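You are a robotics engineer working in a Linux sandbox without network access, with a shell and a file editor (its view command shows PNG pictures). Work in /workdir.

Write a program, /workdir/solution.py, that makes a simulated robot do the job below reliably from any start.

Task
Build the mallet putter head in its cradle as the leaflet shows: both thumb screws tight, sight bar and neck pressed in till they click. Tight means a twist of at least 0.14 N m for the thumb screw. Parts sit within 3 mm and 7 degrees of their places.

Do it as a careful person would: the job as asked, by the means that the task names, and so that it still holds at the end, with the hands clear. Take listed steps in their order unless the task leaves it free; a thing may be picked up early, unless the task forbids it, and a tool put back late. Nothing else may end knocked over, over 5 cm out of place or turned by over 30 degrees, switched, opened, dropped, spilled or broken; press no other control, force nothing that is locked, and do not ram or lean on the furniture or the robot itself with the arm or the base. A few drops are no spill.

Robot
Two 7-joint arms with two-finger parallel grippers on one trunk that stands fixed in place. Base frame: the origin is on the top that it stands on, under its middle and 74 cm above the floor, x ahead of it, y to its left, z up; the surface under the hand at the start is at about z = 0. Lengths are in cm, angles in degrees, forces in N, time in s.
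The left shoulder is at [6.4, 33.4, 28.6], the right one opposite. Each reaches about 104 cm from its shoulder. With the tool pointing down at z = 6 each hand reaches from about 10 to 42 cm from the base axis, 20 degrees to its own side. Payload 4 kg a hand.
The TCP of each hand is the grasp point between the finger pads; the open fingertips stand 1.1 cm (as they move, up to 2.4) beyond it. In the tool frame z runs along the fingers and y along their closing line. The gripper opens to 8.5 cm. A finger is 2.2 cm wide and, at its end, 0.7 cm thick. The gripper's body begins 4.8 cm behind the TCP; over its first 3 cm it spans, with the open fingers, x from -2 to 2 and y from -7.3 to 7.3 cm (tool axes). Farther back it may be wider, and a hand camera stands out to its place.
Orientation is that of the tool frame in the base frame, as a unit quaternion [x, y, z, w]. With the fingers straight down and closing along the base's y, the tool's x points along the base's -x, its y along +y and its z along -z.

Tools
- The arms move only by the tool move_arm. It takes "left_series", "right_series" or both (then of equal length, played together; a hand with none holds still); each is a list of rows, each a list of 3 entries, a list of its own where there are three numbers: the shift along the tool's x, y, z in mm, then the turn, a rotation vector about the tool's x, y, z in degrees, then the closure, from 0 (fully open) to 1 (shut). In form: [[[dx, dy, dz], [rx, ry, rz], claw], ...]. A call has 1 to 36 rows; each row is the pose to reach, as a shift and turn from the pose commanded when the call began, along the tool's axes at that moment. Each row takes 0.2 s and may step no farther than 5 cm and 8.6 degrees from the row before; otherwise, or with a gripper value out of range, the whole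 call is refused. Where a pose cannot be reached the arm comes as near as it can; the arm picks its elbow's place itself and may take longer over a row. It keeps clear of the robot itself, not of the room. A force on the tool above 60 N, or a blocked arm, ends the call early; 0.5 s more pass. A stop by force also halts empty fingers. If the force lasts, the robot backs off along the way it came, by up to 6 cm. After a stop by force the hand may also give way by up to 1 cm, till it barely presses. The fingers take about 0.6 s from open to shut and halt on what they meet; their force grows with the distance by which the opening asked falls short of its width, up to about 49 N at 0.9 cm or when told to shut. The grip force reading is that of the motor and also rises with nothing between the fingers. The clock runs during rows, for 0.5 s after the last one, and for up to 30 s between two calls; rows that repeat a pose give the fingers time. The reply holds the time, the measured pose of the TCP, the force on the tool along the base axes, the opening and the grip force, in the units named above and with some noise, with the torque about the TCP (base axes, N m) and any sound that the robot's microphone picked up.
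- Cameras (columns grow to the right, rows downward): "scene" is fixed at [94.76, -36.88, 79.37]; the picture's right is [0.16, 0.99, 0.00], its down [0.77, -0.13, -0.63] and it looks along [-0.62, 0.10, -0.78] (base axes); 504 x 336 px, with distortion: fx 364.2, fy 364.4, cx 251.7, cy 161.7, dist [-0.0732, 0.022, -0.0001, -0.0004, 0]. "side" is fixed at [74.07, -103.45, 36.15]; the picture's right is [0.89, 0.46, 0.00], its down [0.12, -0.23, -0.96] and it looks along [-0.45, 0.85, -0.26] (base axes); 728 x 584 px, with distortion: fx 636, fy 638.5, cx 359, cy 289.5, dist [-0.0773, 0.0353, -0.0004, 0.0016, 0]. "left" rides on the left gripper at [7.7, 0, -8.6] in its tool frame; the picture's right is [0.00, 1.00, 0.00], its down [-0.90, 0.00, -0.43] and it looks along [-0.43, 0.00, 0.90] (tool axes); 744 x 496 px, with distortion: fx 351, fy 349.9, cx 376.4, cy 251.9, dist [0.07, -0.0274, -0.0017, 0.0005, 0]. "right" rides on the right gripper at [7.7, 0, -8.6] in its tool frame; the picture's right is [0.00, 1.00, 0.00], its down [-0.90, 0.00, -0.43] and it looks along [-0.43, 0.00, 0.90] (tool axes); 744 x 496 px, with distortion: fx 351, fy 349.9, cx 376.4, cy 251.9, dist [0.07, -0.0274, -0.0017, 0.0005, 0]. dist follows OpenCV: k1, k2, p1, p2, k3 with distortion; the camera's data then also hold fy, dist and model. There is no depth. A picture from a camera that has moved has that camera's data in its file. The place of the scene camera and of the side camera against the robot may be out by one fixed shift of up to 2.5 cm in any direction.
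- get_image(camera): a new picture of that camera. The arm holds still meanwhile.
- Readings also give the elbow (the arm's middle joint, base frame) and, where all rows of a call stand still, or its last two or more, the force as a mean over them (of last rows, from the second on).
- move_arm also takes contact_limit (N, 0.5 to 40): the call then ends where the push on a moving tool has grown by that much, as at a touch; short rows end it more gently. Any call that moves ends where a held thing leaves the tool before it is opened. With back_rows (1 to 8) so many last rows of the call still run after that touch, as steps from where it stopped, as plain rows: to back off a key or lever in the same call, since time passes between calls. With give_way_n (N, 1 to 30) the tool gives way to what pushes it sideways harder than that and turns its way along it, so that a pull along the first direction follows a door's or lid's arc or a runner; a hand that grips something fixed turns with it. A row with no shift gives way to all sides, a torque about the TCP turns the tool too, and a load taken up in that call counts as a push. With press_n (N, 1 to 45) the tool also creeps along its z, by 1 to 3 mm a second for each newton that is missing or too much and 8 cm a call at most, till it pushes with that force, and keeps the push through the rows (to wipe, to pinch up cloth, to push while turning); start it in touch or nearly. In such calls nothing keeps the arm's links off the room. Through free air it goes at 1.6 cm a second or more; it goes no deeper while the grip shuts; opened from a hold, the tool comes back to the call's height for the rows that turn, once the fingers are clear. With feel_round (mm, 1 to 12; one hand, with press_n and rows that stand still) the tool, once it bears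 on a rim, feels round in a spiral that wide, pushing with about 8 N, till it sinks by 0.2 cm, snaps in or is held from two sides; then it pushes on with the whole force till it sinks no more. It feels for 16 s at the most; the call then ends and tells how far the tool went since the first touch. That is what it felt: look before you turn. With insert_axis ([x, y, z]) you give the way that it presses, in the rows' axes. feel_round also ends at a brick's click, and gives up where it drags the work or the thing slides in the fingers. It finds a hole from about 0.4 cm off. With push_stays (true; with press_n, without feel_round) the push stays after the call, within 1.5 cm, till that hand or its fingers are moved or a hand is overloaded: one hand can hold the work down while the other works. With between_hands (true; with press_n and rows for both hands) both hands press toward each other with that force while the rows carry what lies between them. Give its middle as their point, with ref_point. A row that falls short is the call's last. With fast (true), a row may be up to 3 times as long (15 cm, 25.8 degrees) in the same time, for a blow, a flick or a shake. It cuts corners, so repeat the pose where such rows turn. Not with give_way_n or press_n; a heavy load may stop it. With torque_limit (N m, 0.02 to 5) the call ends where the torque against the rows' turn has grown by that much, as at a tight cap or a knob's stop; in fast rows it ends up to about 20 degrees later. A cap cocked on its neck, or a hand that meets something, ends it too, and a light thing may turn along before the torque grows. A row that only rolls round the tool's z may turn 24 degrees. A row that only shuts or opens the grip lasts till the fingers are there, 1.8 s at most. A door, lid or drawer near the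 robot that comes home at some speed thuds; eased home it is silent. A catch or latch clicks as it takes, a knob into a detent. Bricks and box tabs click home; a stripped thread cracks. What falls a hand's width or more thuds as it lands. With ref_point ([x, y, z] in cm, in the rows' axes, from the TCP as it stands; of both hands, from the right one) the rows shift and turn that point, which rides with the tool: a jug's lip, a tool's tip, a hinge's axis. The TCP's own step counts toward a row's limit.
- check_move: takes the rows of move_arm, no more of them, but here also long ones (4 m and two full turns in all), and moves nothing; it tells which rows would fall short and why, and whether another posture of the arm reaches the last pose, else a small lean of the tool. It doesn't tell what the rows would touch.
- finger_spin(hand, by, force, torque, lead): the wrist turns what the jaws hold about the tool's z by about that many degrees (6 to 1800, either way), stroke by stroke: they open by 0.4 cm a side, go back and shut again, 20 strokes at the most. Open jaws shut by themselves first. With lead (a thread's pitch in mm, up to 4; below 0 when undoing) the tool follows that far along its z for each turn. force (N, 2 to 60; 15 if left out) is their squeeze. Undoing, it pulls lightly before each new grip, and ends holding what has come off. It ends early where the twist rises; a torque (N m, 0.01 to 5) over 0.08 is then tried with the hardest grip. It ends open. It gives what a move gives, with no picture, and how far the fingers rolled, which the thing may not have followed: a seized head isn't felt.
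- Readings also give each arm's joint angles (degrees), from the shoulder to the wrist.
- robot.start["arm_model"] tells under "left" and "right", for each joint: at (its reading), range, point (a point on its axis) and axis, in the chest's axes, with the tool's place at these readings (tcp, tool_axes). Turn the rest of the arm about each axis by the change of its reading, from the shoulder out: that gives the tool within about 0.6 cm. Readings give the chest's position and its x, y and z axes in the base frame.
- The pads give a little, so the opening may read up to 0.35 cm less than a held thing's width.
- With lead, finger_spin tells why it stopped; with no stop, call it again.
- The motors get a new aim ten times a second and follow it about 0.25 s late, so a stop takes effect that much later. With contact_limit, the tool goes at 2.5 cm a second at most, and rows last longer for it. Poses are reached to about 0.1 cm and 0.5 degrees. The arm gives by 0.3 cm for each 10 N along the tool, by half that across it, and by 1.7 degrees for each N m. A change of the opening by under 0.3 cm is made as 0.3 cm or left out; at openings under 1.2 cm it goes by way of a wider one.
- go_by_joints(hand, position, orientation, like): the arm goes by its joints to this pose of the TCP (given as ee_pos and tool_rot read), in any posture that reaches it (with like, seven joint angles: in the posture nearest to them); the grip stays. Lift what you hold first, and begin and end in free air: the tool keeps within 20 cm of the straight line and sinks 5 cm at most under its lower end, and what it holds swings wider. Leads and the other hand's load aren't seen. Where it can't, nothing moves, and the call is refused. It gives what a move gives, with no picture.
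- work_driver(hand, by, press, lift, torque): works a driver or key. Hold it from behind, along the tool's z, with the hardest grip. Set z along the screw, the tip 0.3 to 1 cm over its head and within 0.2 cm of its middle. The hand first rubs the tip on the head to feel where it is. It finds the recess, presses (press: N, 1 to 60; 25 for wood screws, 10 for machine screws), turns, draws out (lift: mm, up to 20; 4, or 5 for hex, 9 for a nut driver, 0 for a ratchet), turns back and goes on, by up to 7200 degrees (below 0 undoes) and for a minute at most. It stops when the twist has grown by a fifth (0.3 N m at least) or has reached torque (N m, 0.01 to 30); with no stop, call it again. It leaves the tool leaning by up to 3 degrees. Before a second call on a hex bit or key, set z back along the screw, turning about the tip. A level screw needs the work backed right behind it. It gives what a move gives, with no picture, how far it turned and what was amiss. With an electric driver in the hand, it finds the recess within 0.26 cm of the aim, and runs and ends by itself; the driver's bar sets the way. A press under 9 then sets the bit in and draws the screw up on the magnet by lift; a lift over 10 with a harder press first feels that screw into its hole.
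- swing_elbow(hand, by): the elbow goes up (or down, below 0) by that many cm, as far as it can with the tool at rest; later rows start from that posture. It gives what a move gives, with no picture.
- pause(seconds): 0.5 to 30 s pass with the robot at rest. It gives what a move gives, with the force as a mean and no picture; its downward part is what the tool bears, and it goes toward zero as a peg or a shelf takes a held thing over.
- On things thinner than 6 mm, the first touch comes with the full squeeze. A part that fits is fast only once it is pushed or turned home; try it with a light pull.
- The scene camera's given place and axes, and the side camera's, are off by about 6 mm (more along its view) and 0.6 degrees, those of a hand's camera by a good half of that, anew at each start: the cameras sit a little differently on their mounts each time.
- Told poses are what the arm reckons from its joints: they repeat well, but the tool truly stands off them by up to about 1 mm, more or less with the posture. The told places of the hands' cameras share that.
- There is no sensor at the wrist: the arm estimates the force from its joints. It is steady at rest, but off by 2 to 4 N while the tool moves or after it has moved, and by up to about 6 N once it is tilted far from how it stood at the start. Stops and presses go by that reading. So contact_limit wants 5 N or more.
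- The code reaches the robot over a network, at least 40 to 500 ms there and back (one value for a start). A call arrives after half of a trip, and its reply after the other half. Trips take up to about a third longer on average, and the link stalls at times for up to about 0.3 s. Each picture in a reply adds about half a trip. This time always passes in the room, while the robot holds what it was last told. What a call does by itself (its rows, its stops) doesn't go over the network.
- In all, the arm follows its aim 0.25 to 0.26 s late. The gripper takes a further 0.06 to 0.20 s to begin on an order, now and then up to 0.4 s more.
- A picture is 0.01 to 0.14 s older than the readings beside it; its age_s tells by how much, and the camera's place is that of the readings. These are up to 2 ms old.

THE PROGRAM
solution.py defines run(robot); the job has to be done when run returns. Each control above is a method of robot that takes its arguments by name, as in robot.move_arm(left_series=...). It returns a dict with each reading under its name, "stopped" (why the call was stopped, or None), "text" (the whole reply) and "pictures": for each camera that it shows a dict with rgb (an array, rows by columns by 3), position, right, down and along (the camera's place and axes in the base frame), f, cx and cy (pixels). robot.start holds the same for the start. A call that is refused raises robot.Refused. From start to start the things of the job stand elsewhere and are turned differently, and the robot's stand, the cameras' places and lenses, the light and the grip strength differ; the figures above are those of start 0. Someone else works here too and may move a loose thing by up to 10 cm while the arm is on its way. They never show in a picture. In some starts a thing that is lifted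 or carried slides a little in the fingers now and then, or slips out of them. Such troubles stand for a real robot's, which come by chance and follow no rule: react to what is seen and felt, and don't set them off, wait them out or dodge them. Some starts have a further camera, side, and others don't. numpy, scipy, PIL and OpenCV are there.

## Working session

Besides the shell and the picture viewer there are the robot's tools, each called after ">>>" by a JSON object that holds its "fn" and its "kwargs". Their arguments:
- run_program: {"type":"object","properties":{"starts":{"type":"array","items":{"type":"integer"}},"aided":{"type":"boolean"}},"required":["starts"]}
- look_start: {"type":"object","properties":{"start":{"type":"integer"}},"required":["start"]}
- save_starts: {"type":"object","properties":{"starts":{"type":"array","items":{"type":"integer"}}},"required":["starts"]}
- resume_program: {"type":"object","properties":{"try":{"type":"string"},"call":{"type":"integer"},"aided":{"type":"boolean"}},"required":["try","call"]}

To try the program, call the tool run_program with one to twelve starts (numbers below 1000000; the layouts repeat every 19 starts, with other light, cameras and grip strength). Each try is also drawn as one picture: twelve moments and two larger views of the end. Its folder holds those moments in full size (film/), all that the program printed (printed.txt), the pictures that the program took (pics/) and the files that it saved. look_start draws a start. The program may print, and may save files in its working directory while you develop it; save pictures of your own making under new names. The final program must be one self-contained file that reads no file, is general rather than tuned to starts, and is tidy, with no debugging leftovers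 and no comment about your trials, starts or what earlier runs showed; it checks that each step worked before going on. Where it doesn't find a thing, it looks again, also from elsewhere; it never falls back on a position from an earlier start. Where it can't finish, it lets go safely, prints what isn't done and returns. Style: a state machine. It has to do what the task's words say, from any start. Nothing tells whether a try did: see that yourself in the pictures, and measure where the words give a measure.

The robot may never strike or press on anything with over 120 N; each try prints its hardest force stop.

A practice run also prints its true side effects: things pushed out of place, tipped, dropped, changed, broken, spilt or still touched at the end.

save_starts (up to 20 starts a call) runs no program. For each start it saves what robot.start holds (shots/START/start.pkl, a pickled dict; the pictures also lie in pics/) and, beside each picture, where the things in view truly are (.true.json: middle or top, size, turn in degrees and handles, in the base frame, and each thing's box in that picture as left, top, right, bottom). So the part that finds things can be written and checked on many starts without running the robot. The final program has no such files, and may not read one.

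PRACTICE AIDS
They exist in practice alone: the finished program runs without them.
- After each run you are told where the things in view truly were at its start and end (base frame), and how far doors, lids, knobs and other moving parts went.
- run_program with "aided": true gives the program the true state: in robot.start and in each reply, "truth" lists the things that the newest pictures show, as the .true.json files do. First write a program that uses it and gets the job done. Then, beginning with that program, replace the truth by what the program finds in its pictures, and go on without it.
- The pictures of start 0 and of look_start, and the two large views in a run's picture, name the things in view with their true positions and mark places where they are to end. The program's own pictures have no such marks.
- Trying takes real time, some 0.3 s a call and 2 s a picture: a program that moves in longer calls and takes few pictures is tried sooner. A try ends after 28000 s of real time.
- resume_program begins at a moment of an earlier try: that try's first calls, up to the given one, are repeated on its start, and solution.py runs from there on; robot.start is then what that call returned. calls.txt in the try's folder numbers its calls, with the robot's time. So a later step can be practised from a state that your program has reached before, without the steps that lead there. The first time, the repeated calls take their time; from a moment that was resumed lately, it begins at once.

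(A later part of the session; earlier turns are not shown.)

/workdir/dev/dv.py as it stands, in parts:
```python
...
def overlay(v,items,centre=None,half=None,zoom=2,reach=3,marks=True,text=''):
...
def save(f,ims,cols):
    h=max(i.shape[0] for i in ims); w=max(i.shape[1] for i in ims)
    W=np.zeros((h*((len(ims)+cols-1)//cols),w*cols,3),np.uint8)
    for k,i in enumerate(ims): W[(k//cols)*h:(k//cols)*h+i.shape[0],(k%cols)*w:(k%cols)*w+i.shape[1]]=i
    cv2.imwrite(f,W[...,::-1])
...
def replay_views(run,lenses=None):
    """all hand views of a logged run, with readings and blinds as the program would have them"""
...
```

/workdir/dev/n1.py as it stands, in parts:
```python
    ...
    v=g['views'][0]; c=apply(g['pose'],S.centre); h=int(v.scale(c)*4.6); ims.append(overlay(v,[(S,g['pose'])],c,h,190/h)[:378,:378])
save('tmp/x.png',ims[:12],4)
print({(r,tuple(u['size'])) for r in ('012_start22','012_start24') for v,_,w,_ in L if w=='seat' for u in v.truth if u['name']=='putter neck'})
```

>>> {"fn": "run_program", "kwargs": {"starts": [45,49,40,50,38,47], "aided": true}}

```text
start 45: the program ran to its end; ended at 572 s after 411 calls; force stops 0; side effects: pt screw0 is still touched; picture: runs/013_start45/film.png
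truly, at the start (base frame, cm): mallet body middle [12.8, -16.7, 1.3], turned -54.0 degrees; face insert middle [35.1, -50.9, 1.3], turned -91.0 degrees; brass weight middle [24.9, -31.5, 2.7], turned -99.0 degrees; brass weight middle [25.3, -27.7, 2.7], turned 99.0 degrees; red weight middle [41.2, -52.1, 1.1], turned 48.0 degrees; red weight middle [30.6, -27.7, 1.9], turned 47.0 degrees; crown plate middle [32.3, 8.2, 1.1], turned 148.0 degrees; thumb screw middle [13.5, -34.5, 1.0], turned 96.0 degrees; thumb screw middle [19.9, -34.6, 1.0], turned 76.0 degrees; sight bar middle [17.8, -50.6, 0.5], turned 141.0 degrees; putter neck middle [39.1, -38.2, 1.1], turned 121.0 degrees; leaflet middle [58.2, -21.1, 13.3], turned -78.0 degrees; parts block middle [31.0, -55.8, 0.7], turned -91.0 degrees; masking tape middle [70.0, -73.0, 1.3], turned -90.0 degrees; ferrules carton middle [72.0, 15.0, 2.8], turned -93.0 degrees; crown rest middle [27.6, 0.9, 0.5], turned -107.0 degrees
truly, at the end (base frame, cm): mallet body middle [30.6, -30.0, 2.1], turned -90.0 degrees; face insert middle [25.9, -30.0, 2.3], turned -91.0 degrees; brass weight middle [28.7, -34.1, 2.3], turned -102.0 degrees; brass weight middle [28.8, -25.9, 2.3], turned 97.0 degrees; red weight middle [33.4, -26.9, 2.3], turned 41.0 degrees; red weight middle [33.4, -33.1, 2.3], turned 51.0 degrees; crown plate middle [30.9, -30.0, 3.0], turned -90.0 degrees; thumb screw middle [13.5, -34.5, 1.0], turned 97.0 degrees; thumb screw middle [31.1, -26.7, 3.3], turned 94.0 degrees; sight bar middle [17.8, -50.6, 0.5], turned 141.0 degrees; putter neck middle [39.1, -38.2, 1.1], turned 121.0 degrees; parts block middle [31.0, -55.8, 0.7], turned -91.0 degrees; crown rest middle [27.6, 0.9, 0.5],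 turned -107.0 degrees
1 setbacks: the sight bar is not where it was seen 
 right thumb screw in and tight: the hand cannot get to the thumb screw like this
    ^^^^^^^^^^^^
  File "solution.py", line 1169, in <genexpr>
    here, beside = (apply(inverse(thing.pose), view.eye + depths * view.rays(at))
                                                                   ~~~~~~~~~^^^^
  File "solution.py", line 611, in rays
    plane = cv2.undistortPoints(plane, np.eye(3), self.distortion)[:, 0]
            ~~~~~~~~~~~~~~~~~~~^^^^^^^^^^^^^^^^^^^^^^^^^^^^^^^^^^^
cv2.error: OpenCV(4.12.0) /io/opencv/modules/calib3d/src/undistort.dispatch.cpp:347: error: (-215:Assertion failed) CV_IS_MAT(_src) && CV_IS_MAT(_dst) && (_src->rows == 1 || _src->cols == 1) && (_dst->rows == 1 || _dst->cols == 1) && _src->cols + _src->rows - 1 == _dst->rows + _dst->cols - 1 && (CV_MAT_TYPE(_src->type) == CV_32FC2 || CV_MAT_TYPE(_src->type) == CV_64FC2) && (CV_MAT_TYPE(_dst->type) == CV_32FC2 || CV_MAT_TYPE(_dst->type) == CV_64FC2) in function 'cvUndistortPointsInternal'


calls 411 real 821 s, of which robot 727 s

start 49: the program ran to its end; ended at 737 s after 408 calls; force stops 0; side effects: none; picture: runs/013_start49/film.png
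truly, at the start (base frame, cm): mallet body middle [27.9, -6.9, 1.3], turned 105.0 degrees; face insert middle [51.2, -31.9, 1.3], turned -37.0 degrees; brass weight middle [41.5, -27.4, 1.9], turned 118.0 degrees; brass weight middle [41.4, -45.2, 1.1], turned -26.0 degrees; red weight middle [44.8, -18.7, 1.1], turned -157.0 degrees; red weight middle [24.5, -24.8, 1.1], turned 109.0 degrees; crown plate middle [6.5, -15.5, 0.4], turned 146.0 degrees; thumb screw middle [25.8, -31.6, 1.0], turned 174.0 degrees; thumb screw middle [62.3, -19.7, 1.0], turned 102.0 degrees; sight bar middle [28.1, -39.0, 0.5], turned -138.0 degrees; putter neck middle [40.0, -51.7, 1.1], turned -173.0 degrees; leaflet middle [49.1, 3.8, 13.3], turned -46.0 degrees; parts block middle [52.8, -38.1, 0.7], turned -37.0 degrees; crown rest middle [13.0, 5.2, 0.5], turned -45.0 degrees
truly, at the end (base frame, cm): mallet body middle [35.8, -20.8, 2.1], turned -45.0 degrees; face insert middle [32.5, -24.2, 2.3], turned -45.0 degrees; brass weight middle [37.5, -25.0, 2.3], turned 129.0 degrees; brass weight middle [31.6, -19.2, 2.3], turned -26.0 degrees; red weight middle [40.0, -21.0, 2.3], turned -177.0 degrees; red weight middle [35.6, -16.6, 2.3], turned 103.0 degrees; crown plate middle [36.1, -20.6, 3.0], turned -45.0 degrees; thumb screw middle [33.8, -18.1, 3.3], turned 171.0 degrees; thumb screw middle [69.4, -16.6, 1.0], turned 114.0 degrees; sight bar middle [28.1, -39.0, 0.5], turned -138.0 degrees; putter neck middle [40.0, -51.7, 1.1], turned -173.0 degrees; leaflet middle [49.1, 3.8, 13.3], turned -46.0 degrees; ferrules carton middle [33.2, 40.3, 2.8], turned -48.0 degrees; crown rest middle [13.0, 5.2, 0.5], turned -45.0 degrees; parts block middle [52.8, -38.1,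 0.7], turned -37.0 degrees; lead tape carton middle [21.9, 50.2, 2.8], turned -41.0 degrees
18 setbacks: the face insert is not where it was seen | the brass weight does not lie as it did | the brass weight does not lie as it did | the crown plate slipped out of the fingers | the jaws shut to 0.00 cm, which is not the thumb screw | the thumb screw is not where it was seen 
 Not done: right thumb screw in and tight; sight bar pressed in; neck pressed in.
calls 408 real 967 s, of which robot 836 s

start 40: the program ran to its end; ended at 972 s after 549 calls; force stops 0; side effects: none; picture: runs/013_start40/film.png
truly, at the start (base frame, cm): mallet body middle [14.5, -12.7, 1.3], turned -121.0 degrees; face insert middle [32.4, -42.1, 1.3], turned -87.0 degrees; brass weight middle [27.8, -10.2, 1.1], turned 24.0 degrees; brass weight middle [18.7, -43.5, 1.1], turned 75.0 degrees; red weight middle [36.7, -30.0, 1.1], turned 86.0 degrees; red weight middle [18.6, -25.7, 1.1], turned -71.0 degrees; crown plate middle [34.1, 24.1, 1.0], turned 151.0 degrees; thumb screw middle [36.6, -33.9, 1.0], turned -1.0 degrees; thumb screw middle [38.5, -9.8, 1.0], turned 149.0 degrees; sight bar middle [26.7, -25.2, 2.1], turned 11.0 degrees; putter neck middle [40.0, -21.3, 1.1], turned 139.0 degrees; leaflet middle [56.4, -22.6, 13.3], turned -95.0 degrees; crown rest middle [32.9, 14.5, 0.5], turned -90.0 degrees; parts block middle [28.6, -47.2, 0.7], turned -87.0 degrees; masking tape middle [70.0, -63.0, 1.3], turned -90.0 degrees; ferrules carton middle [72.0, 25.0, 2.8], turned -93.0 degrees
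truly, at the end (base frame, cm): mallet body middle [30.6, -20.0, 2.1], turned -90.0 degrees; face insert middle [25.9, -20.0, 2.3], turned 90.0 degrees; brass weight middle [28.7, -15.9, 2.3], turned -2.0 degrees; brass weight middle [28.9, -24.1, 2.3], turned 112.0 degrees; red weight middle [33.4, -23.1, 2.3], turned 78.0 degrees; red weight middle [33.3, -16.8, 2.3], turned -78.0 degrees; crown plate middle [31.0, -19.9, 3.0], turned -90.0 degrees; thumb screw middle [31.1, -16.6, 3.3], turned -9.0 degrees; thumb screw middle [31.1, -23.2, 3.3], turned 146.0 degrees; sight bar middle [31.0, -19.9, 3.1], turned -90.0 degrees; putter neck middle [26.3, -24.4, 5.6], turned -89.0 degrees; parts block middle [28.6, -47.2, 0.7], turned -87.0 degrees; leaflet middle [56.4, -22.6, 13.3], turned -95.0 degrees
3 setbacks: the mallet body slipped out of the fingers | the thumb screw is not where it was seen | the sight bar slipped out of the fingers 
 The putter head is built.
calls 549 real 1280 s, of which robot 1195 s

start 50: the program ran to its end; ended at 863 s after 567 calls; force stops 0; side effects: none; picture: runs/013_start50/film.png
truly, at the start (base frame, cm): mallet body middle [22.6, -4.7, 1.3], turned -106.0 degrees; face insert middle [40.0, -41.1, 1.3], turned -123.0 degrees; brass weight middle [26.5, -23.2, 1.7], turned 82.0 degrees; brass weight middle [16.0, -31.9, 1.1], turned 3.0 degrees; red weight middle [19.4, -37.8, 1.1], turned 176.0 degrees; red weight middle [32.5, -9.6, 1.1], turned 78.0 degrees; crown plate middle [40.9, 20.1, 1.0], turned 49.0 degrees; thumb screw middle [42.0, -22.2, 1.0], turned 103.0 degrees; thumb screw middle [41.9, -28.4, 1.0], turned -73.0 degrees; sight bar middle [33.9, -16.1, 2.1], turned 48.0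 degrees; putter neck middle [15.1, -20.3, 1.1], turned 159.0 degrees; leaflet middle [56.9, -16.6, 13.3], turned -92.0 degrees; parts block middle [34.0, -43.1, 0.7], turned -123.0 degrees; masking tape middle [70.0, -63.0, 1.3], turned -90.0 degrees; mug middle [58.0, -83.0, 4.8], turned -50.0 degrees; crown rest middle [32.9, 14.5, 0.5], turned -90.0 degrees
truly, at the end (base frame, cm): mallet body middle [30.5, -20.1, 2.1], turned -90.0 degrees; face insert middle [25.8, -20.1, 2.3], turned -90.0 degrees; brass weight middle [28.7, -15.9, 2.3], turned 11.0 degrees; brass weight middle [28.7, -24.1, 2.3], turned -37.0 degrees; red weight middle [33.3, -16.9, 2.3], turned 166.0 degrees; red weight middle [33.3, -23.1, 2.3], turned 79.0 degrees; crown plate middle [30.9, -20.0, 3.0], turned -90.0 degrees; thumb screw middle [31.0, -16.8, 3.3], turned 82.0 degrees; thumb screw middle [31.0, -23.4, 3.3], turned -79.0 degrees; sight bar middle [30.9, -20.0, 3.1], turned -90.0 degrees; putter neck middle [26.2, -24.5, 5.6], turned -90.0 degrees; parts block middle [34.0, -43.1, 0.7], turned -123.0 degrees
0 setbacks:  
 The putter head is built.
calls 567 real 1197 s, of which robot 1092 s

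start 38: the program ran to its end; ended at 881 s after 550 calls; force stops 0; side effects: none; picture: runs/013_start38/film.png
truly, at the start (base frame, cm): mallet body middle [18.6, -18.5, 1.3], turned 90.0 degrees; face insert middle [48.1, -28.7, 1.3], turned -45.0 degrees; brass weight middle [34.7, -22.2, 1.9], turned 34.0 degrees; brass weight middle [29.2, -23.6, 2.7], turned 97.0 degrees; red weight middle [67.2, -38.6, 1.1], turned 92.0 degrees; red weight middle [38.9, -12.2, 1.1], turned -117.0 degrees; crown plate middle [25.8, 9.2, 1.2], turned 137.0 degrees; thumb screw middle [34.8, -31.6, 1.0], turned -32.0 degrees; thumb screw middle [31.7, -37.8, 1.0], turned -50.0 degrees; sight bar middle [34.7, -52.6, 0.5], turned 68.0 degrees; putter neck middle [23.3, -38.2, 1.1], turned 163.0 degrees; leaflet middle [61.2, -6.2, 13.3], turned -32.0 degrees; parts block middle [48.9, -35.1, 0.7], turned -45.0 degrees; crown rest middle [22.0, 5.0, 0.5], turned -59.0 degrees
truly, at the end (base frame, cm): mallet body middle [35.7, -21.0, 2.1], turned -45.0 degrees; face insert middle [32.4, -24.3, 2.3], turned -45.0 degrees; brass weight middle [31.5, -19.4, 2.3], turned 35.0 degrees; brass weight middle [37.4, -25.1, 2.3], turned 103.0 degrees; red weight middle [35.4, -16.8, 2.3], turned 107.0 degrees; red weight middle [39.9, -21.2, 2.3], turned -121.0 degrees; crown plate middle [36.0, -20.7, 3.0], turned -45.0 degrees; thumb screw middle [38.4, -22.9, 3.3], turned 60.0 degrees; thumb screw middle [33.7, -18.3, 3.3], turned -53.0 degrees; sight bar middle [36.0, -20.7, 3.1], turned 135.0 degrees; putter neck middle [35.8, -27.1, 5.6], turned -45.0 degrees; ferrules carton middle [33.2, 40.3, 2.8], turned -48.0 degrees; crown rest middle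 [22.0, 5.0, 0.5], turned -59.0 degrees; parts block middle [48.7, -35.1, 0.7], turned -45.0 degrees; lead tape carton middle [21.9, 50.2, 2.8], turned -41.0 degrees
0 setbacks:  
 The putter head is built.
calls 550 real 1205 s, of which robot 1102 s

start 47: the program ran to its end; ended at 938 s after 625 calls; force stops 0; side effects: none; picture: runs/013_start47/film.png
truly, at the start (base frame, cm): mallet body middle [31.0, 17.1, 1.3], turned 132.0 degrees; face insert middle [34.0, -18.0, 1.3], turned -90.0 degrees; brass weight middle [22.5, 3.3, 1.1], turned -5.0 degrees; brass weight middle [27.2, -2.5, 1.9], turned -49.0 degrees; red weight middle [16.9, -27.8, 1.1], turned -134.0 degrees; red weight middle [29.9, -8.7, 1.9], turned 33.0 degrees; crown plate middle [26.2, 42.3, 1.0], turned 15.0 degrees; thumb screw middle [44.2, -23.6, 1.0], turned -141.0 degrees; thumb screw middle [38.8, -9.0, 1.0], turned 20.0 degrees; sight bar middle [25.8, -28.6, 1.9], turned 0.0 degrees; putter neck middle [13.4, -18.4, 1.1], turned -25.0 degrees; leaflet middle [58.2, 8.4, 13.3], turned -81.0 degrees; crown rest middle [33.0, 34.5, 0.5], turned -90.0 degrees; parts block middle [30.0, -23.0, 0.7], turned -90.0 degrees; masking tape middle [70.0, -43.0, 1.3], turned -90.0 degrees
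truly, at the end (base frame, cm): mallet body middle [30.5, -0.1, 2.1], turned -89.0 degrees; face insert middle [25.8, -0.1, 2.3], turned 91.0 degrees; brass weight middle [28.6, 4.0, 2.3], turned -12.0 degrees; brass weight middle [28.8, -4.2, 2.3], turned -37.0 degrees; red weight middle [33.3, -3.1, 2.3], turned -143.0 degrees; red weight middle [33.2, 3.1, 2.3], turned 33.0 degrees; crown plate middle [30.9, 0.0, 3.0], turned -89.0 degrees; thumb screw middle [31.0, -3.4, 3.3], turned -147.0 degrees; thumb screw middle [31.0, 3.2, 3.3], turned 18.0 degrees; sight bar middle [30.9, -0.1, 3.1], turned -89.0 degrees; putter neck middle [26.2, -4.5, 5.6], turned -92.0 degrees; crown rest middle [33.0, 34.4, 0.5], turned -90.0 degrees; parts block middle [30.0, -23.0, 0.7], turned -90.0 degrees; mug middle [58.0, -63.0, 4.8], turned -50.0 degrees
6 setbacks: the face insert slipped out of the fingers | the face insert is not in its seat | no grip found for the face insert | the face insert does not lie as it did | the face insert is not where it was seen | the face insert is not where it was seen 
 The putter head is built.
calls 625 real 1298 s, of which robot 1191 s
```

```bash
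cd /workdir && ls runs/013_start45 && grep -n "" runs/013_start45/trace.txt | tail -60 | cut -c1-260
```

```text
calls.txt
film
film.png
log.pk.00
log.pk.01
pics
printed.txt
solution.py
trace.txt
317:APPROACH t=419
318:   #356 pic
319:PICK t=423
320:   #357 move_arm {'contact_limit': 15} z5.53 F [0.0, 0.1, -0.4] o 3.95  
321:   #358 move_arm {'contact_limit': 10} z3.36 F [0.6, 0.3, -0.5] o 3.95  
322:   #362 pic
323:   fit fit thumb screw 0.66 (+0.07 +0.01 +0.01|+0.3 +0.4 -0.0)
324:CARRY t=431
325:ALIGN t=432
326:   #367 pic
327:   follow n33 firm 32.4 slid 33.1 (-0.00 -0.00 +0.00|+0.0 +0.0 +0.0)
328:   fit anchor cradle 0.61 (-0.06 -0.08 +0.17|+0.0 -0.0 -0.3)
329:   fit anchor mallet body 0.68 (-0.00 -0.01 -0.00|+0.0 -0.0 +0.0)
330:    place z 5.98
331:LOWER t=432
332:   #368 move_arm {'contact_limit': 10} z7.18 F [0.5, -0.1, 0.3] o 2.0  
333:   #372 move_arm {'contact_limit': 8} z6.04 F [2.1, 1.5, 1.5] o 2.0  
334:RELEASE t=438
335:CHECK t=440
336:   #377 pic
337:   fit anchor cradle 0.58 (-0.06 +0.06 -0.01|-0.0 +0.0 -1.1)
338:   fit anchor mallet body 0.72 (-0.00 -0.01 -0.00|+0.0 +0.0 -0.5)
339:   seat thumb screw 0.80/0.79 (+0.08 -0.02 +0.11|+0.0 +0.1 +0.0)
340:   seat thumb screw 0.80/0.86 (+0.03 +0.02 +0.01|-0.0 +0.1 +0.0)
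341:   bears 0.79
342:FASTEN t=442
343:   #380 pic
344:   fit anchor cradle 0.64 (-0.06 -0.06 -0.04|-0.0 +0.0 +0.1)
345:   fit anchor mallet body 0.74 (-0.00 -0.01 +0.00|-0.0 +0.0 -0.1)
346:    target z 5.93
347:TIGHTEN t=446
348:   #381 move_arm {'contact_limit': 10} z6.17 F [0.5, 1.2, 0.2] o 3.45  
349:   #385 finger_spin {'hand': 'left', 'by': 1800, 'force': 20, 'torque': 0.2, 'lead': 1} z6.03 F [-0.2, -0.7, 0.3] o 2.95  fingers rolled: 910.0 strokes: 6
350:   #386 finger_spin {'hand': 'left', 'by': 1800, 'force': 20, 'torque': 0.2, 'lead': 1} z6.00 F [-1.9, 0.3, -1.4] o 2.92 STOP fingers rolled: 135.0 strokes: 3 stopped: the twist at the wrist rose to the torque asked for
351:CHECK t=539
352:   #390 pic
353:   fit anchor cradle 0.69 (+0.08 +0.04 +0.04|+0.0 -0.0 +1.0)
354:   fit anchor mallet body 0.68 (+0.00 -0.01 -0.00|-0.0 -0.0 -0.3)
355:   seat thumb screw 0.84/0.08 (+0.02 +0.01 -0.00|+0.1 +0.1 +0.0)
356:   seat thumb screw 0.82/0.12 (+0.05 -0.05 -0.13|+0.1 +0.1 +0.0)
357:   bears 0.74
358:>> Done: left thumb screw in and tight
359:CHOOSE t=540
360:LOCATE t=540
361:   #395 pic
362:    thumb screw [13.44 -34.52 -0.00|y-0.6 t0.0] 0.79/0.80 s17 
363:PLAN t=552
364:    left w2.0 seat=True cost 6.4 n1 pick [ 63. -70.   4. -30.  -5. 100.] place [ 62. -58.   6. -27. -14. 118.] [31.01 -33.41 2.58|y-120.3 t0.1]
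365:APPROACH t=552
366:   #399 check left hand would fall short: row 1 (row 1: the arm would meet the robot's body; short by 4.3 cm and 0.0 degrees; no clear posture reaches the last pose from here)
367:>> right thumb screw in and tight: the hand cannot get to the thumb screw like this
368:PLAN t=559
369:    left w2.0 seat=True cost 6.8 n1 pick [ 72. -71.   4. -28.  10.  70.] place [ 62. -58.   6. -27. -14. 118.] [31.01 -33.41 2.58|y-120.3 t0.1]
370:APPROACH t=559
371:   #404 pic
372:PICK t=565
373:   #405 move_arm {'contact_limit': 15} z5.54 F [-0.6, -0.6, 0.5] o 4.05  
374:   #406 move_arm {'contact_limit': 10} z3.59 F [-0.2, 0.3, 1.3] o 4.05  
375:   #411 pic
376:   fit fit thumb screw 0.00 (+0.00 +0.00 +0.00|-0.0 -0.0 +0.0)
```

View /workdir/runs/013_start45/film.png

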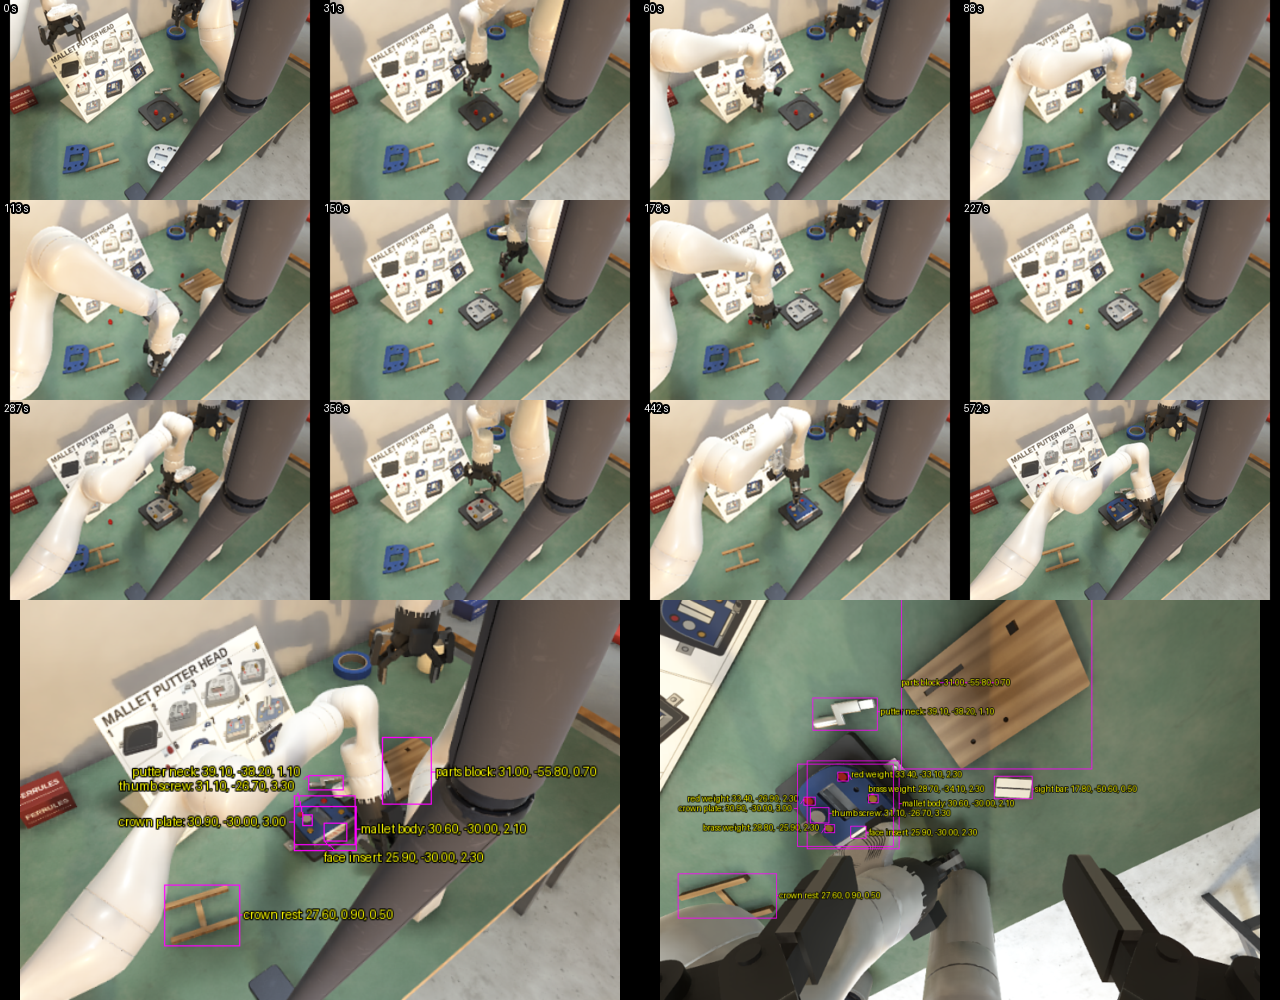

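```bash
cd /workdir && cat dev/dv.py dev/rp.py dev/snap.py dev/e5.sh; ls dev
```

```text
"""dev helpers: exec the src files into this namespace"""
import glob, pickle, sys, os, json, time
for _f in sorted(glob.glob('/workdir/src/*.py')): exec(compile(open(_f).read(),_f,'exec'))
np.set_printoptions(linewidth=200,suppress=True,precision=3)
def loadview(f,lens,opening=8.5):
    d=pickle.load(open(f,'rb')); v=View(list(d['pictures'].values())[0],lens,opening); v.name=f.split('/')[-1][:-4]; return v
def overlay(v,items,centre=None,half=None,zoom=2,reach=3,marks=True,text=''):
    im=cv2.resize(v.rgb,None,fx=zoom,fy=zoom,interpolation=cv2.INTER_CUBIC)
    Z=lambda p:tuple(int(round(a)) for a in (np.array(p)+.5)*zoom-.5)
    for solid,pose in items:
        pts,px,n=v.model_edges(solid,pose)
        if len(pts)<2: continue
        off,s=v.find_edges(px,n,reach)
        for p,o,t in zip(px,off,edge_trust(s)):
            cv2.circle(im,Z(p),1,((0,255,0) if abs(o)<.7 else (255,255,0) if abs(o)<1.4 else (255,0,0)) if t>.3 and marks else (255,0,255),-1)
    if centre is not None:
        c=Z(v.project(np.array(centre,float))); h=[int(a*zoom) for a in np.broadcast_to(half,2)]
        im=cv2.copyMakeBorder(im,h[1],h[1],h[0],h[0],cv2.BORDER_CONSTANT)
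        c=np.clip(c,0,[v.rgb.shape[1]*zoom,v.rgb.shape[0]*zoom]).astype(int)
        im=im[c[1]:c[1]+2*h[1],c[0]:c[0]+2*h[0]].copy()
    cv2.putText(im,getattr(v,'name','')+' '+text,(2,12),0,.42,(255,255,0))
    return im
def save(f,ims,cols):
    h=max(i.shape[0] for i in ims); w=max(i.shape[1] for i in ims)
    W=np.zeros((h*((len(ims)+cols-1)//cols),w*cols,3),np.uint8)
    for k,i in enumerate(ims): W[(k//cols)*h:(k//cols)*h+i.shape[0],(k%cols)*w:(k%cols)*w+i.shape[1]]=i
    cv2.imwrite(f,W[...,::-1])
def P(pose): return '[%.3f %.3f %.3f | yaw %.2f tilt %.2f]'%(*pose[:3,3],yaw_of(pose),tilt_of(pose))
def L(lens): return np.r_[lens.error[:3,3],rotation_vector(lens.error[:3,:3])]
def fit_shape(make,par,free,groups,rounds=(4,3,2,2),sig=0.15):
    """groups: list of dict(pose,views,spread,lens(bool)). joint fit of shape params, poses, lenses"""
    par=dict(par); par0=dict(par)
    for reach in rounds:
        solid=make(**par); S0,cr=solid.edges(); dS=[]
        for k in free:
            for e in (2e-4,-2e-4):
                S1,_=make(**{**par,k:par[k]+e}).edges()
                if S1.shape==S0.shape and np.abs(S1-S0)[:,0].max()<.01: break
            else: print('param',k,'changes sampling'); S1=S0
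            dS.append((S1[:,0]-S0[:,0])/e)
        dS=np.array(dS); from scipy.spatial import cKDTree; tree=cKDTree(S0[:,0])
        n=len(free); N=n+12*len(groups); H=np.zeros((N,N)); b=np.zeros(N); allg=[]
        for gi,g in enumerate(groups):
            pose=g['pose']; centre=apply(pose,solid.centre)
            for v in g['views']:
                pts,px,nr=v.model_edges(solid,pose,g.get('others',()))
                if len(pts)<4: continue
                off,st=v.find_edges(px,nr,reach); idx=tree.query(pts)[1]
                world=apply(pose,pts); cam=v.pose; local=apply(inverse(cam),world)
                sl=nr*v.focal/local[:,2:]; sl=np.c_[sl,-(sl*local[:,:2]).sum(1)/local[:,2]]; push=sl@cam[:3,:3].T
                J=np.zeros((len(pts),N))
                if n: J[:,:n]=np.einsum('kij,ij->ik',dS[:,idx]@pose[:3,:3].T,push)
                J[:,n+12*gi:n+12*gi+12]=np.c_[push,np.radians(cross(world-centre,push)),-sl,-np.radians(cross(local,sl))]
                w=edge_trust(st)/(1+(off/(.35*reach))**2)**2
                H+=J.T@(J*w[:,None]); b+=J.T@(w*off); allg.append(off[edge_trust(st)>.5])
        st=np.r_[[1/sig**2]*n,np.concatenate([1/np.r_[g['spread'],([.4]*3+[.5]*3 if g.get('lens') else [1e-6]*6)]**2 for g in groups])]
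        b[:n]-=st[:n]*np.array([par[k]-par0[k] for k in free])
        for gi,g in enumerate(groups):
            i=n+12*gi
            if g.get('lens'): b[i+6:i+12]-=st[i+6:i+12]*L(g['views'][0].lens)
            if 'z' in g: b[i+2]-=st[i+2]*(g['pose'][2,3]-g['z'])
        step=np.linalg.solve(H+np.diag(st),b)
        for k,s in zip(free,step): par[k]+=s
        for gi,g in enumerate(groups):
            s=step[n+12*gi:n+12*gi+12]; c=apply(g['pose'],solid.centre)
            g['pose']=shift(*c+s[:3])@turn(*s[3:6])@shift(*-c)@g['pose']
            l=g['views'][0].lens; l.error=l.error@shift(*s[6:9])@turn(*s[9:])
    sd=np.sqrt(np.diag(np.linalg.inv(H+np.diag(st))))
    print('median |gap| %.2f'%np.median(np.abs(np.concatenate(allg))),{k:'%.3f(%.3f)'%(par[k],s) for k,s in zip(free,sd)})
    return par,make(**par)
def rawlog(run): return pickle.loads(b''.join(open(f,'rb').read() for f in sorted(glob.glob(glob.glob(f'/workdir/runs/{run}*/')[0]+'log.pk*'))))
def loadlog(run):
    log=rawlog(run)
    for n,k,r in log:
        for p in (r.get('pictures') or {}).values(): p['rgb']=cv2.imdecode(np.frombuffer(p['rgb'],np.uint8),-1)
    return log
class Fake:
    """kinematics-only robot"""
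    class Refused(Exception): pass
    def __init__(s,start):
        s.start=start; s.ch={h:Chain(start,h) for h in('left','right')}; s.r={k:v for k,v in start.items() if k not in('pictures',)}; s.n=0
    def put(s,h,q):
        T=s.ch[h].forward(q)[0]; s.r[h+'_joint angles']=list(q); s.r[h+'_ee_pos']=list(T[:3,3]); s.r[h+'_tool_rot']=list(Rotation.from_matrix(T[:3,:3]).as_quat())
    def move_arm(s,left_series=None,right_series=None,**kw):
        s.n+=1; s.r['stopped']=None; s.r['text']=''
        for h,rows in(('left',left_series),('right',right_series)):
            if not rows: continue
            assert len(rows)<=36
            T=pose_of(Rotation.from_quat(s.r[h+'_tool_rot']).as_matrix(),s.r[h+'_ee_pos']); ps=[T@shift(*np.array(r[0])/10)@turn(*r[1]) for r in rows]
            for a,b in zip([T]+ps,ps):
                d,an=difference(a,b); assert d<=5 and an<=8.6,(d,an)
            rng=s.ch[h].range; s.ch[h].range=rng+[-2.4,2.4]
            tr=s.ch[h].follow(np.array(s.r[h+'_joint angles']),ps); s.ch[h].range=rng
            if tr is None: s.r['stopped']='blocked'; print('FAKE: blocked'); continue
            s.put(h,tr[-1]); s.r[h+'_ee_pos']=list(ps[-1][:3,3]); s.r[h+'_tool_rot']=list(Rotation.from_matrix(ps[-1][:3,:3]).as_quat())
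            s.r[h+'_opening']=8.5*(1-rows[-1][2]); s.r['time']+=.2*len(rows)+.8
        return dict(s.r)
    def check_move(s,**kw): return {'text':'every row is in reach'}
    def swing_elbow(s,hand,by):
        ch=s.ch[hand]; q=np.array(s.r[hand+'_joint angles']); T=ch.forward(q)[0]
        for k in range(300):
            t,p,a=ch.forward(q); J=np.c_[cross(a,t[:3,3]-p),30*a].T; n=np.linalg.svd(J)[2][-1]
            dz=cross(a[:3],p[3]-p[:3])[:,2]@n[:3]
            if abs(dz)<.15: break
            tr=ch.follow(q+np.sign(dz*by)*n*1.5,[T])
            if tr is None or (np.abs(tr[0][[0,2,4,6]])>169).any(): break
            q=tr[0]; s.r['time']+=.04
        s.r[hand+'_joint angles']=list(q); s.r[hand+'_elbow']=list(ch.forward(q)[1][3]); return dict(s.r)
    def get_image(s,camera):
        T=pose_of(Rotation.from_quat(s.r[camera+'_tool_rot']).as_matrix(),s.r[camera+'_ee_pos'])@MOUNT; s.r['time']+=.3
        return {'pictures':{camera:{**s.start['pictures'][camera],'position':T[:3,3],'right':T[:3,0],'down':T[:3,1],'along':T[:3,2]}}}
def start_of(s): return pickle.load(open(f'/workdir/shots/{s}/start.pkl','rb'))
def replay_views(run,lenses=None):
    """all hand views of a logged run, with readings and blinds as the program would have them"""
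    log=loadlog(run); st=log[0][2]
    class Rb: start=st
    R=dict(st); arms={s:Arm(Rb,s,R,[]) for s in('left','right')}; vs=[]
    for i,(n,k,r) in enumerate(log):
        R.update(r)
        for c,p in (r.get('pictures') or {}).items():
            if c in arms:
                v=arms[c].view(p,arms['left' if c=='right' else 'right']); v.name=f'{run[4:]} {c[0]}{len(vs)} call{i}'; v.side=c; v.call=i; v.truth=r.get('truth'); vs.append(v)
    return vs
def show(v,things,zoom=1,centre=None,half=None,text=''):
    im=overlay(v,[(t.kind.solid,t.pose) for t in things],centre,half,zoom,text=text); return im
KINDS={k.name:k for k in list(STOCK)+[LEAFLET]}
def snaps(run):
    """call -> (view, scene before, scene after, info) rebuilt with the present sources"""
    log=rawlog(run); S=pickle.load(open(f'/workdir/tmp/snap_{run}.pk','rb'))
    def get(i):
        s=S[i]; p=dict(log[i][2]['pictures'][s['side']]); p['rgb']=cv2.imdecode(np.frombuffer(p['rgb'],np.uint8),-1)
        lens=Lens(); lens.mount,lens.error=s['mount'],s['error']; v=View(p,lens,s['reading'],s['opening'],s['blinds']); v.name=f'{run[4:]} #{i}'; v.truth=log[i][2].get('truth')
        def scene(ts):
            sc=Scene(); sc.table=np.unpackbits(s['table'])[:sc.table.size].reshape(sc.table.shape)>0
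            for d in ts:
                t=Thing(KINDS[d['kind']],d['pose'].copy()); t.seated,t.held,t.matches,t.colour,t.scale=d['seated'],d['held'],d.get('matches',np.full(30,d.get('edges',0.))),d['colour'],d['scale']; t.spread=LOOSE if d['loose'] else FIRM; sc.things.append(t)
            return sc
        return v,scene(s['before']),scene(s['after'])
    return S,get

def huemap(v):
    pal={'green':(0,110,0),'grey':(150,150,150),'tan':(200,140,80),'yellow':(255,230,0),'red':(255,0,0),'blue':(0,60,255)}
    im=np.array([pal[n] for n,_,_ in HUES],np.uint8)[v.colours[0]]; im[~v.clear]//=3; return im
def logs_at(v,px,r=3):
    logs=np.log(cv2.GaussianBlur(v.image,(0,0),.7)+6); red,blue,light=logs[...,0]-logs[...,1],logs[...,2]-logs[...,1],logs[...,1]
    green=v.clear&(red<-.05)&(blue<0)&(red+blue<-.25); ref=[np.median(p[green]) for p in(red,blue,light)] if green.sum()>500 else [-.14,-.2,np.median(light)]
    x,y=map(int,px); return np.round([np.median(p[y-r:y+r+1,x-r:x+r+1])-m for p,m in zip((red,blue,light),ref)],2),np.round(ref,2),int(green.sum())
"""replay a logged run offline: python3 dev/rp.py RUN CALL -> job object at that call (import use)"""
import sys,os; os.environ['REPLAY']='1'; sys.path.insert(0,'/workdir/dev')
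import pickle,glob,cv2,numpy as np
class End(Exception): pass
def rawlog(run): return pickle.loads(b''.join(open(f,'rb').read() for f in sorted(glob.glob(glob.glob(f'/workdir/runs/{run}*/')[0]+'log.pk*'))))
def loadlog(run):
    log=rawlog(run)
    for n,k,r in log:
        for p in (r.get('pictures') or {}).values(): p['rgb']=cv2.imdecode(np.frombuffer(p['rgb'],np.uint8),-1)
    return log
class Replay:
    class Refused(Exception): pass
    def __init__(s,log,upto): s.log=log; s.start=log[0][2]; s.i=0; s.upto=upto
    def __getattr__(s,name):
        def f(**kw):
            s.i+=1
            if s.i>s.upto or s.i>=len(s.log): raise End()
            n,k,r=s.log[s.i]
            if n!=name: print('DIVERGED at',s.i,n,name); raise End()
            return r
        return f
def replay(run,upto,src=None):
    G={}; d=glob.glob(f'/workdir/runs/{run}*/')[0]
    src=src or (d+'solution.py' if os.path.exists(d+'solution.py') else '/workdir/solution.py')
    exec(compile(open(src).read(),src,'exec'),G)
    job=G['Job'](G['Spy'](Replay(loadlog(run),upto)))
    try: job.run()
    except End: pass
    return G,job
"""python3 dev/snap.py RUN: replays and stores every view with the scene as known at the next robot call (tmp/snap_RUN.pk, plain data)"""
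import sys; sys.path.insert(0,'/workdir/dev')
from rp import *
def plain(t,G): return dict(kind=t.kind.name,pose=t.pose.copy(),seated=t.seated,held=t.held,matches=t.matches,colour=t.colour,scale=t.scale,loose=t.spread is G['LOOSE'])
for run in sys.argv[1:]:
    G={}; d=glob.glob(f'/workdir/runs/{run}*/')[0]; exec(compile(open(d+'solution.py').read(),d+'solution.py','exec'),G); G['print']=lambda *a:None
    log=loadlog(run); out={}
    class R2(Replay):
        def __getattr__(s,name):
            f=Replay.__getattr__(s,name)
            def g(**kw):
                if s.i in out and 'after' not in out[s.i]: out[s.i]['after']=[plain(t,G) for t in job.scene.things]; out[s.i]['error']=out[s.i].pop('lens').error.copy()
                return f(**kw)
            return g
    rb=R2(log,10**6); job=G['Job'](G['Spy'](rb)); look=G['Arm'].look
    def spylook(s,other):
        v=look(s,other); f=sys._getframe(1); names=[]
        while f: names.append(f.f_code.co_name); f=f.f_back
        out[rb.i]=dict(side=s.side,state=names[names.index('_jobrun')-1],step=job.steps[0].name if job.steps else '',lens=v.lens,mount=v.lens.mount,reading=v.reading,opening=v.opening,blinds=v.blinds,
            before=[plain(t,G) for t in job.scene.things],part=job.scene.things.index(job.part) if job.part in job.scene.things else None,held=job.hold.pose.copy() if job.hold else None,mat=job.scene.mat.astype(np.float16),table=np.packbits(job.scene.table))
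        return v
    G['Arm'].look=spylook
    try: job.run()
    except End: pass
    pickle.dump({k:v for k,v in out.items() if 'after' in v},open(f'/workdir/tmp/snap_{run}.pk','wb')); print(run,len(out),'views; replayed to',rb.i,'of',len(log))
#!/bin/bash
export OMP_NUM_THREADS=1 OPENBLAS_NUM_THREADS=1; cd /workdir
a=(); b=(); i=0; for r in "$@"; do if ((i%2)); then b+=($r); else a+=($r); fi; i=$((i+1)); done
python3 dev/e5.py "${a[@]}" > tmp/o1.txt 2>&1 & python3 dev/e5.py "${b[@]}" > tmp/o2.txt 2>&1; wait; cat tmp/o1.txt tmp/o2.txt | cut -c1-700
c1.py
col.py
d1.py
d1.sh
d2.py
d3.py
dv.py
e1.py
e2.py
e3.py
e4.py
e5.py
e5.sh
f0.py
f1.py
f2.py
f3.py
g1.py
h.sh
h1.py
h2.py
h3.py
hook.py
kin0.py
m2.py
m3.py
m4.py
m5.py
m6.py
m7.py
m8.py
m_all.py
m_body.py
mont.py
n0.py
n1.py
n2.py
ov.py
p1.py
p2.py
p3.py
pk2png.py
q1.py
q2.py
rect.py
rp.py
slide.py
snap.py
sv.py
t1.py
t2.py
tab.py
x2.py
x3.py
x4.py
x5.py
x6.py
xlib.py
```

```bash
cd /workdir && export OMP_NUM_THREADS=1 OPENBLAS_NUM_THREADS=1 && cat > dev/v1.py <<'EOF'
"""python3 dev/v1.py RUN:call ... -> tmp/x.png: pictures with the hidden mask dimmed (RUN:call:x,y,z:half zooms)"""
import sys; sys.path.insert(0,'/workdir/dev')
from dv import *
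ims=[]; cache={}
for a in sys.argv[1:]:
    run,call,*rest=a.split(':')
    if run not in cache: cache[run]={v.call:v for v in replay_views(run)}
    v=cache[run][int(call)]
    if rest:
        h=int(rest[1]) if len(rest)>1 else 60
        im=overlay(v,[],[float(x) for x in rest[0].split(',')],h,180/h)
    else:
        im=v.rgb.copy(); im[~v.clear]=im[~v.clear]//2+np.array([60,0,0],np.uint8); cv2.putText(im,v.name,(2,12),0,.42,(255,255,0))
    ims.append(im)
save('tmp/x.png',ims,2 if ims[0].shape[1]>400 else 4)
EOF
python3 dev/v1.py 013_start45:356 013_start45:395 013_start45:404 013_start45:411; grep -n ">>\|^[A-Z]* t=" runs/013_start49/trace.txt | grep -B1 ">>" | grep -v "^--" | cut -c1-150 | paste - - | cut -c1-200
```

```text
45:CHECK t=71	51:>> Done: mallet body into the cradle
53:LOCATE t=74	55:>> face insert into its slot: the face insert is not where it was seen
85:CHECK t=133	91:>> Done: face insert into its slot
116:CHECK t=169	122:>> Done: brass weight into the left front pocket
129:APPROACH t=179	131:>> brass weight into the right front pocket: the brass weight does not lie as it did
137:APPROACH t=193	139:>> brass weight into the right front pocket: the brass weight does not lie as it did
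163:CHECK t=240	169:>> Done: brass weight into the right front pocket
194:CHECK t=290	200:>> Done: red weight into the left rear pocket
225:CHECK t=326	231:>> Done: red weight into the right rear pocket
247:LOST t=355	248:>> crown plate on to the body: the crown plate slipped out of the fingers
276:CHECK t=393	282:>> Done: crown plate on to the body
291:PICK t=412	294:>> left thumb screw in and tight: the jaws shut to 0.00 cm, which is not the thumb screw
295:LOCATE t=425	297:>> left thumb screw in and tight: the thumb screw is not where it was seen
346:CHECK t=590	354:>> Done: left thumb screw in and tight
362:APPROACH t=620	363:>> right thumb screw in and tight: the hand cannot get to the thumb screw like this
366:APPROACH t=626	367:>> right thumb screw in and tight: the hand cannot get to the thumb screw like this
368:PLAN t=632	369:>> right thumb screw in and tight: no grip found for the thumb screw
376:APPROACH t=656	377:>> right thumb screw in and tight: the hand cannot get to the thumb screw like this
380:APPROACH t=663	381:>> right thumb screw in and tight: the hand cannot get to the thumb screw like this
382:PLAN t=669	383:>> right thumb screw in and tight: no grip found for the thumb screw
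390:APPROACH t=689	391:>> right thumb screw in and tight: the hand cannot get to the thumb screw like this
394:APPROACH t=695	395:>> right thumb screw in and tight: the hand cannot get to the thumb screw like this
396:PLAN t=701	397:>> right thumb screw in and tight: no grip found for the thumb screw
404:APPROACH t=718	405:>> right thumb screw in and tight: the hand cannot get to the thumb screw like this
408:APPROACH t=726	409:>> right thumb screw in and tight: the hand cannot get to the thumb screw like this
410:PLAN t=732	411:>> right thumb screw in and tight: no grip found for the thumb screw
413:>> Not done: right thumb screw in and tight; sight bar pressed in; neck pressed in.	
```

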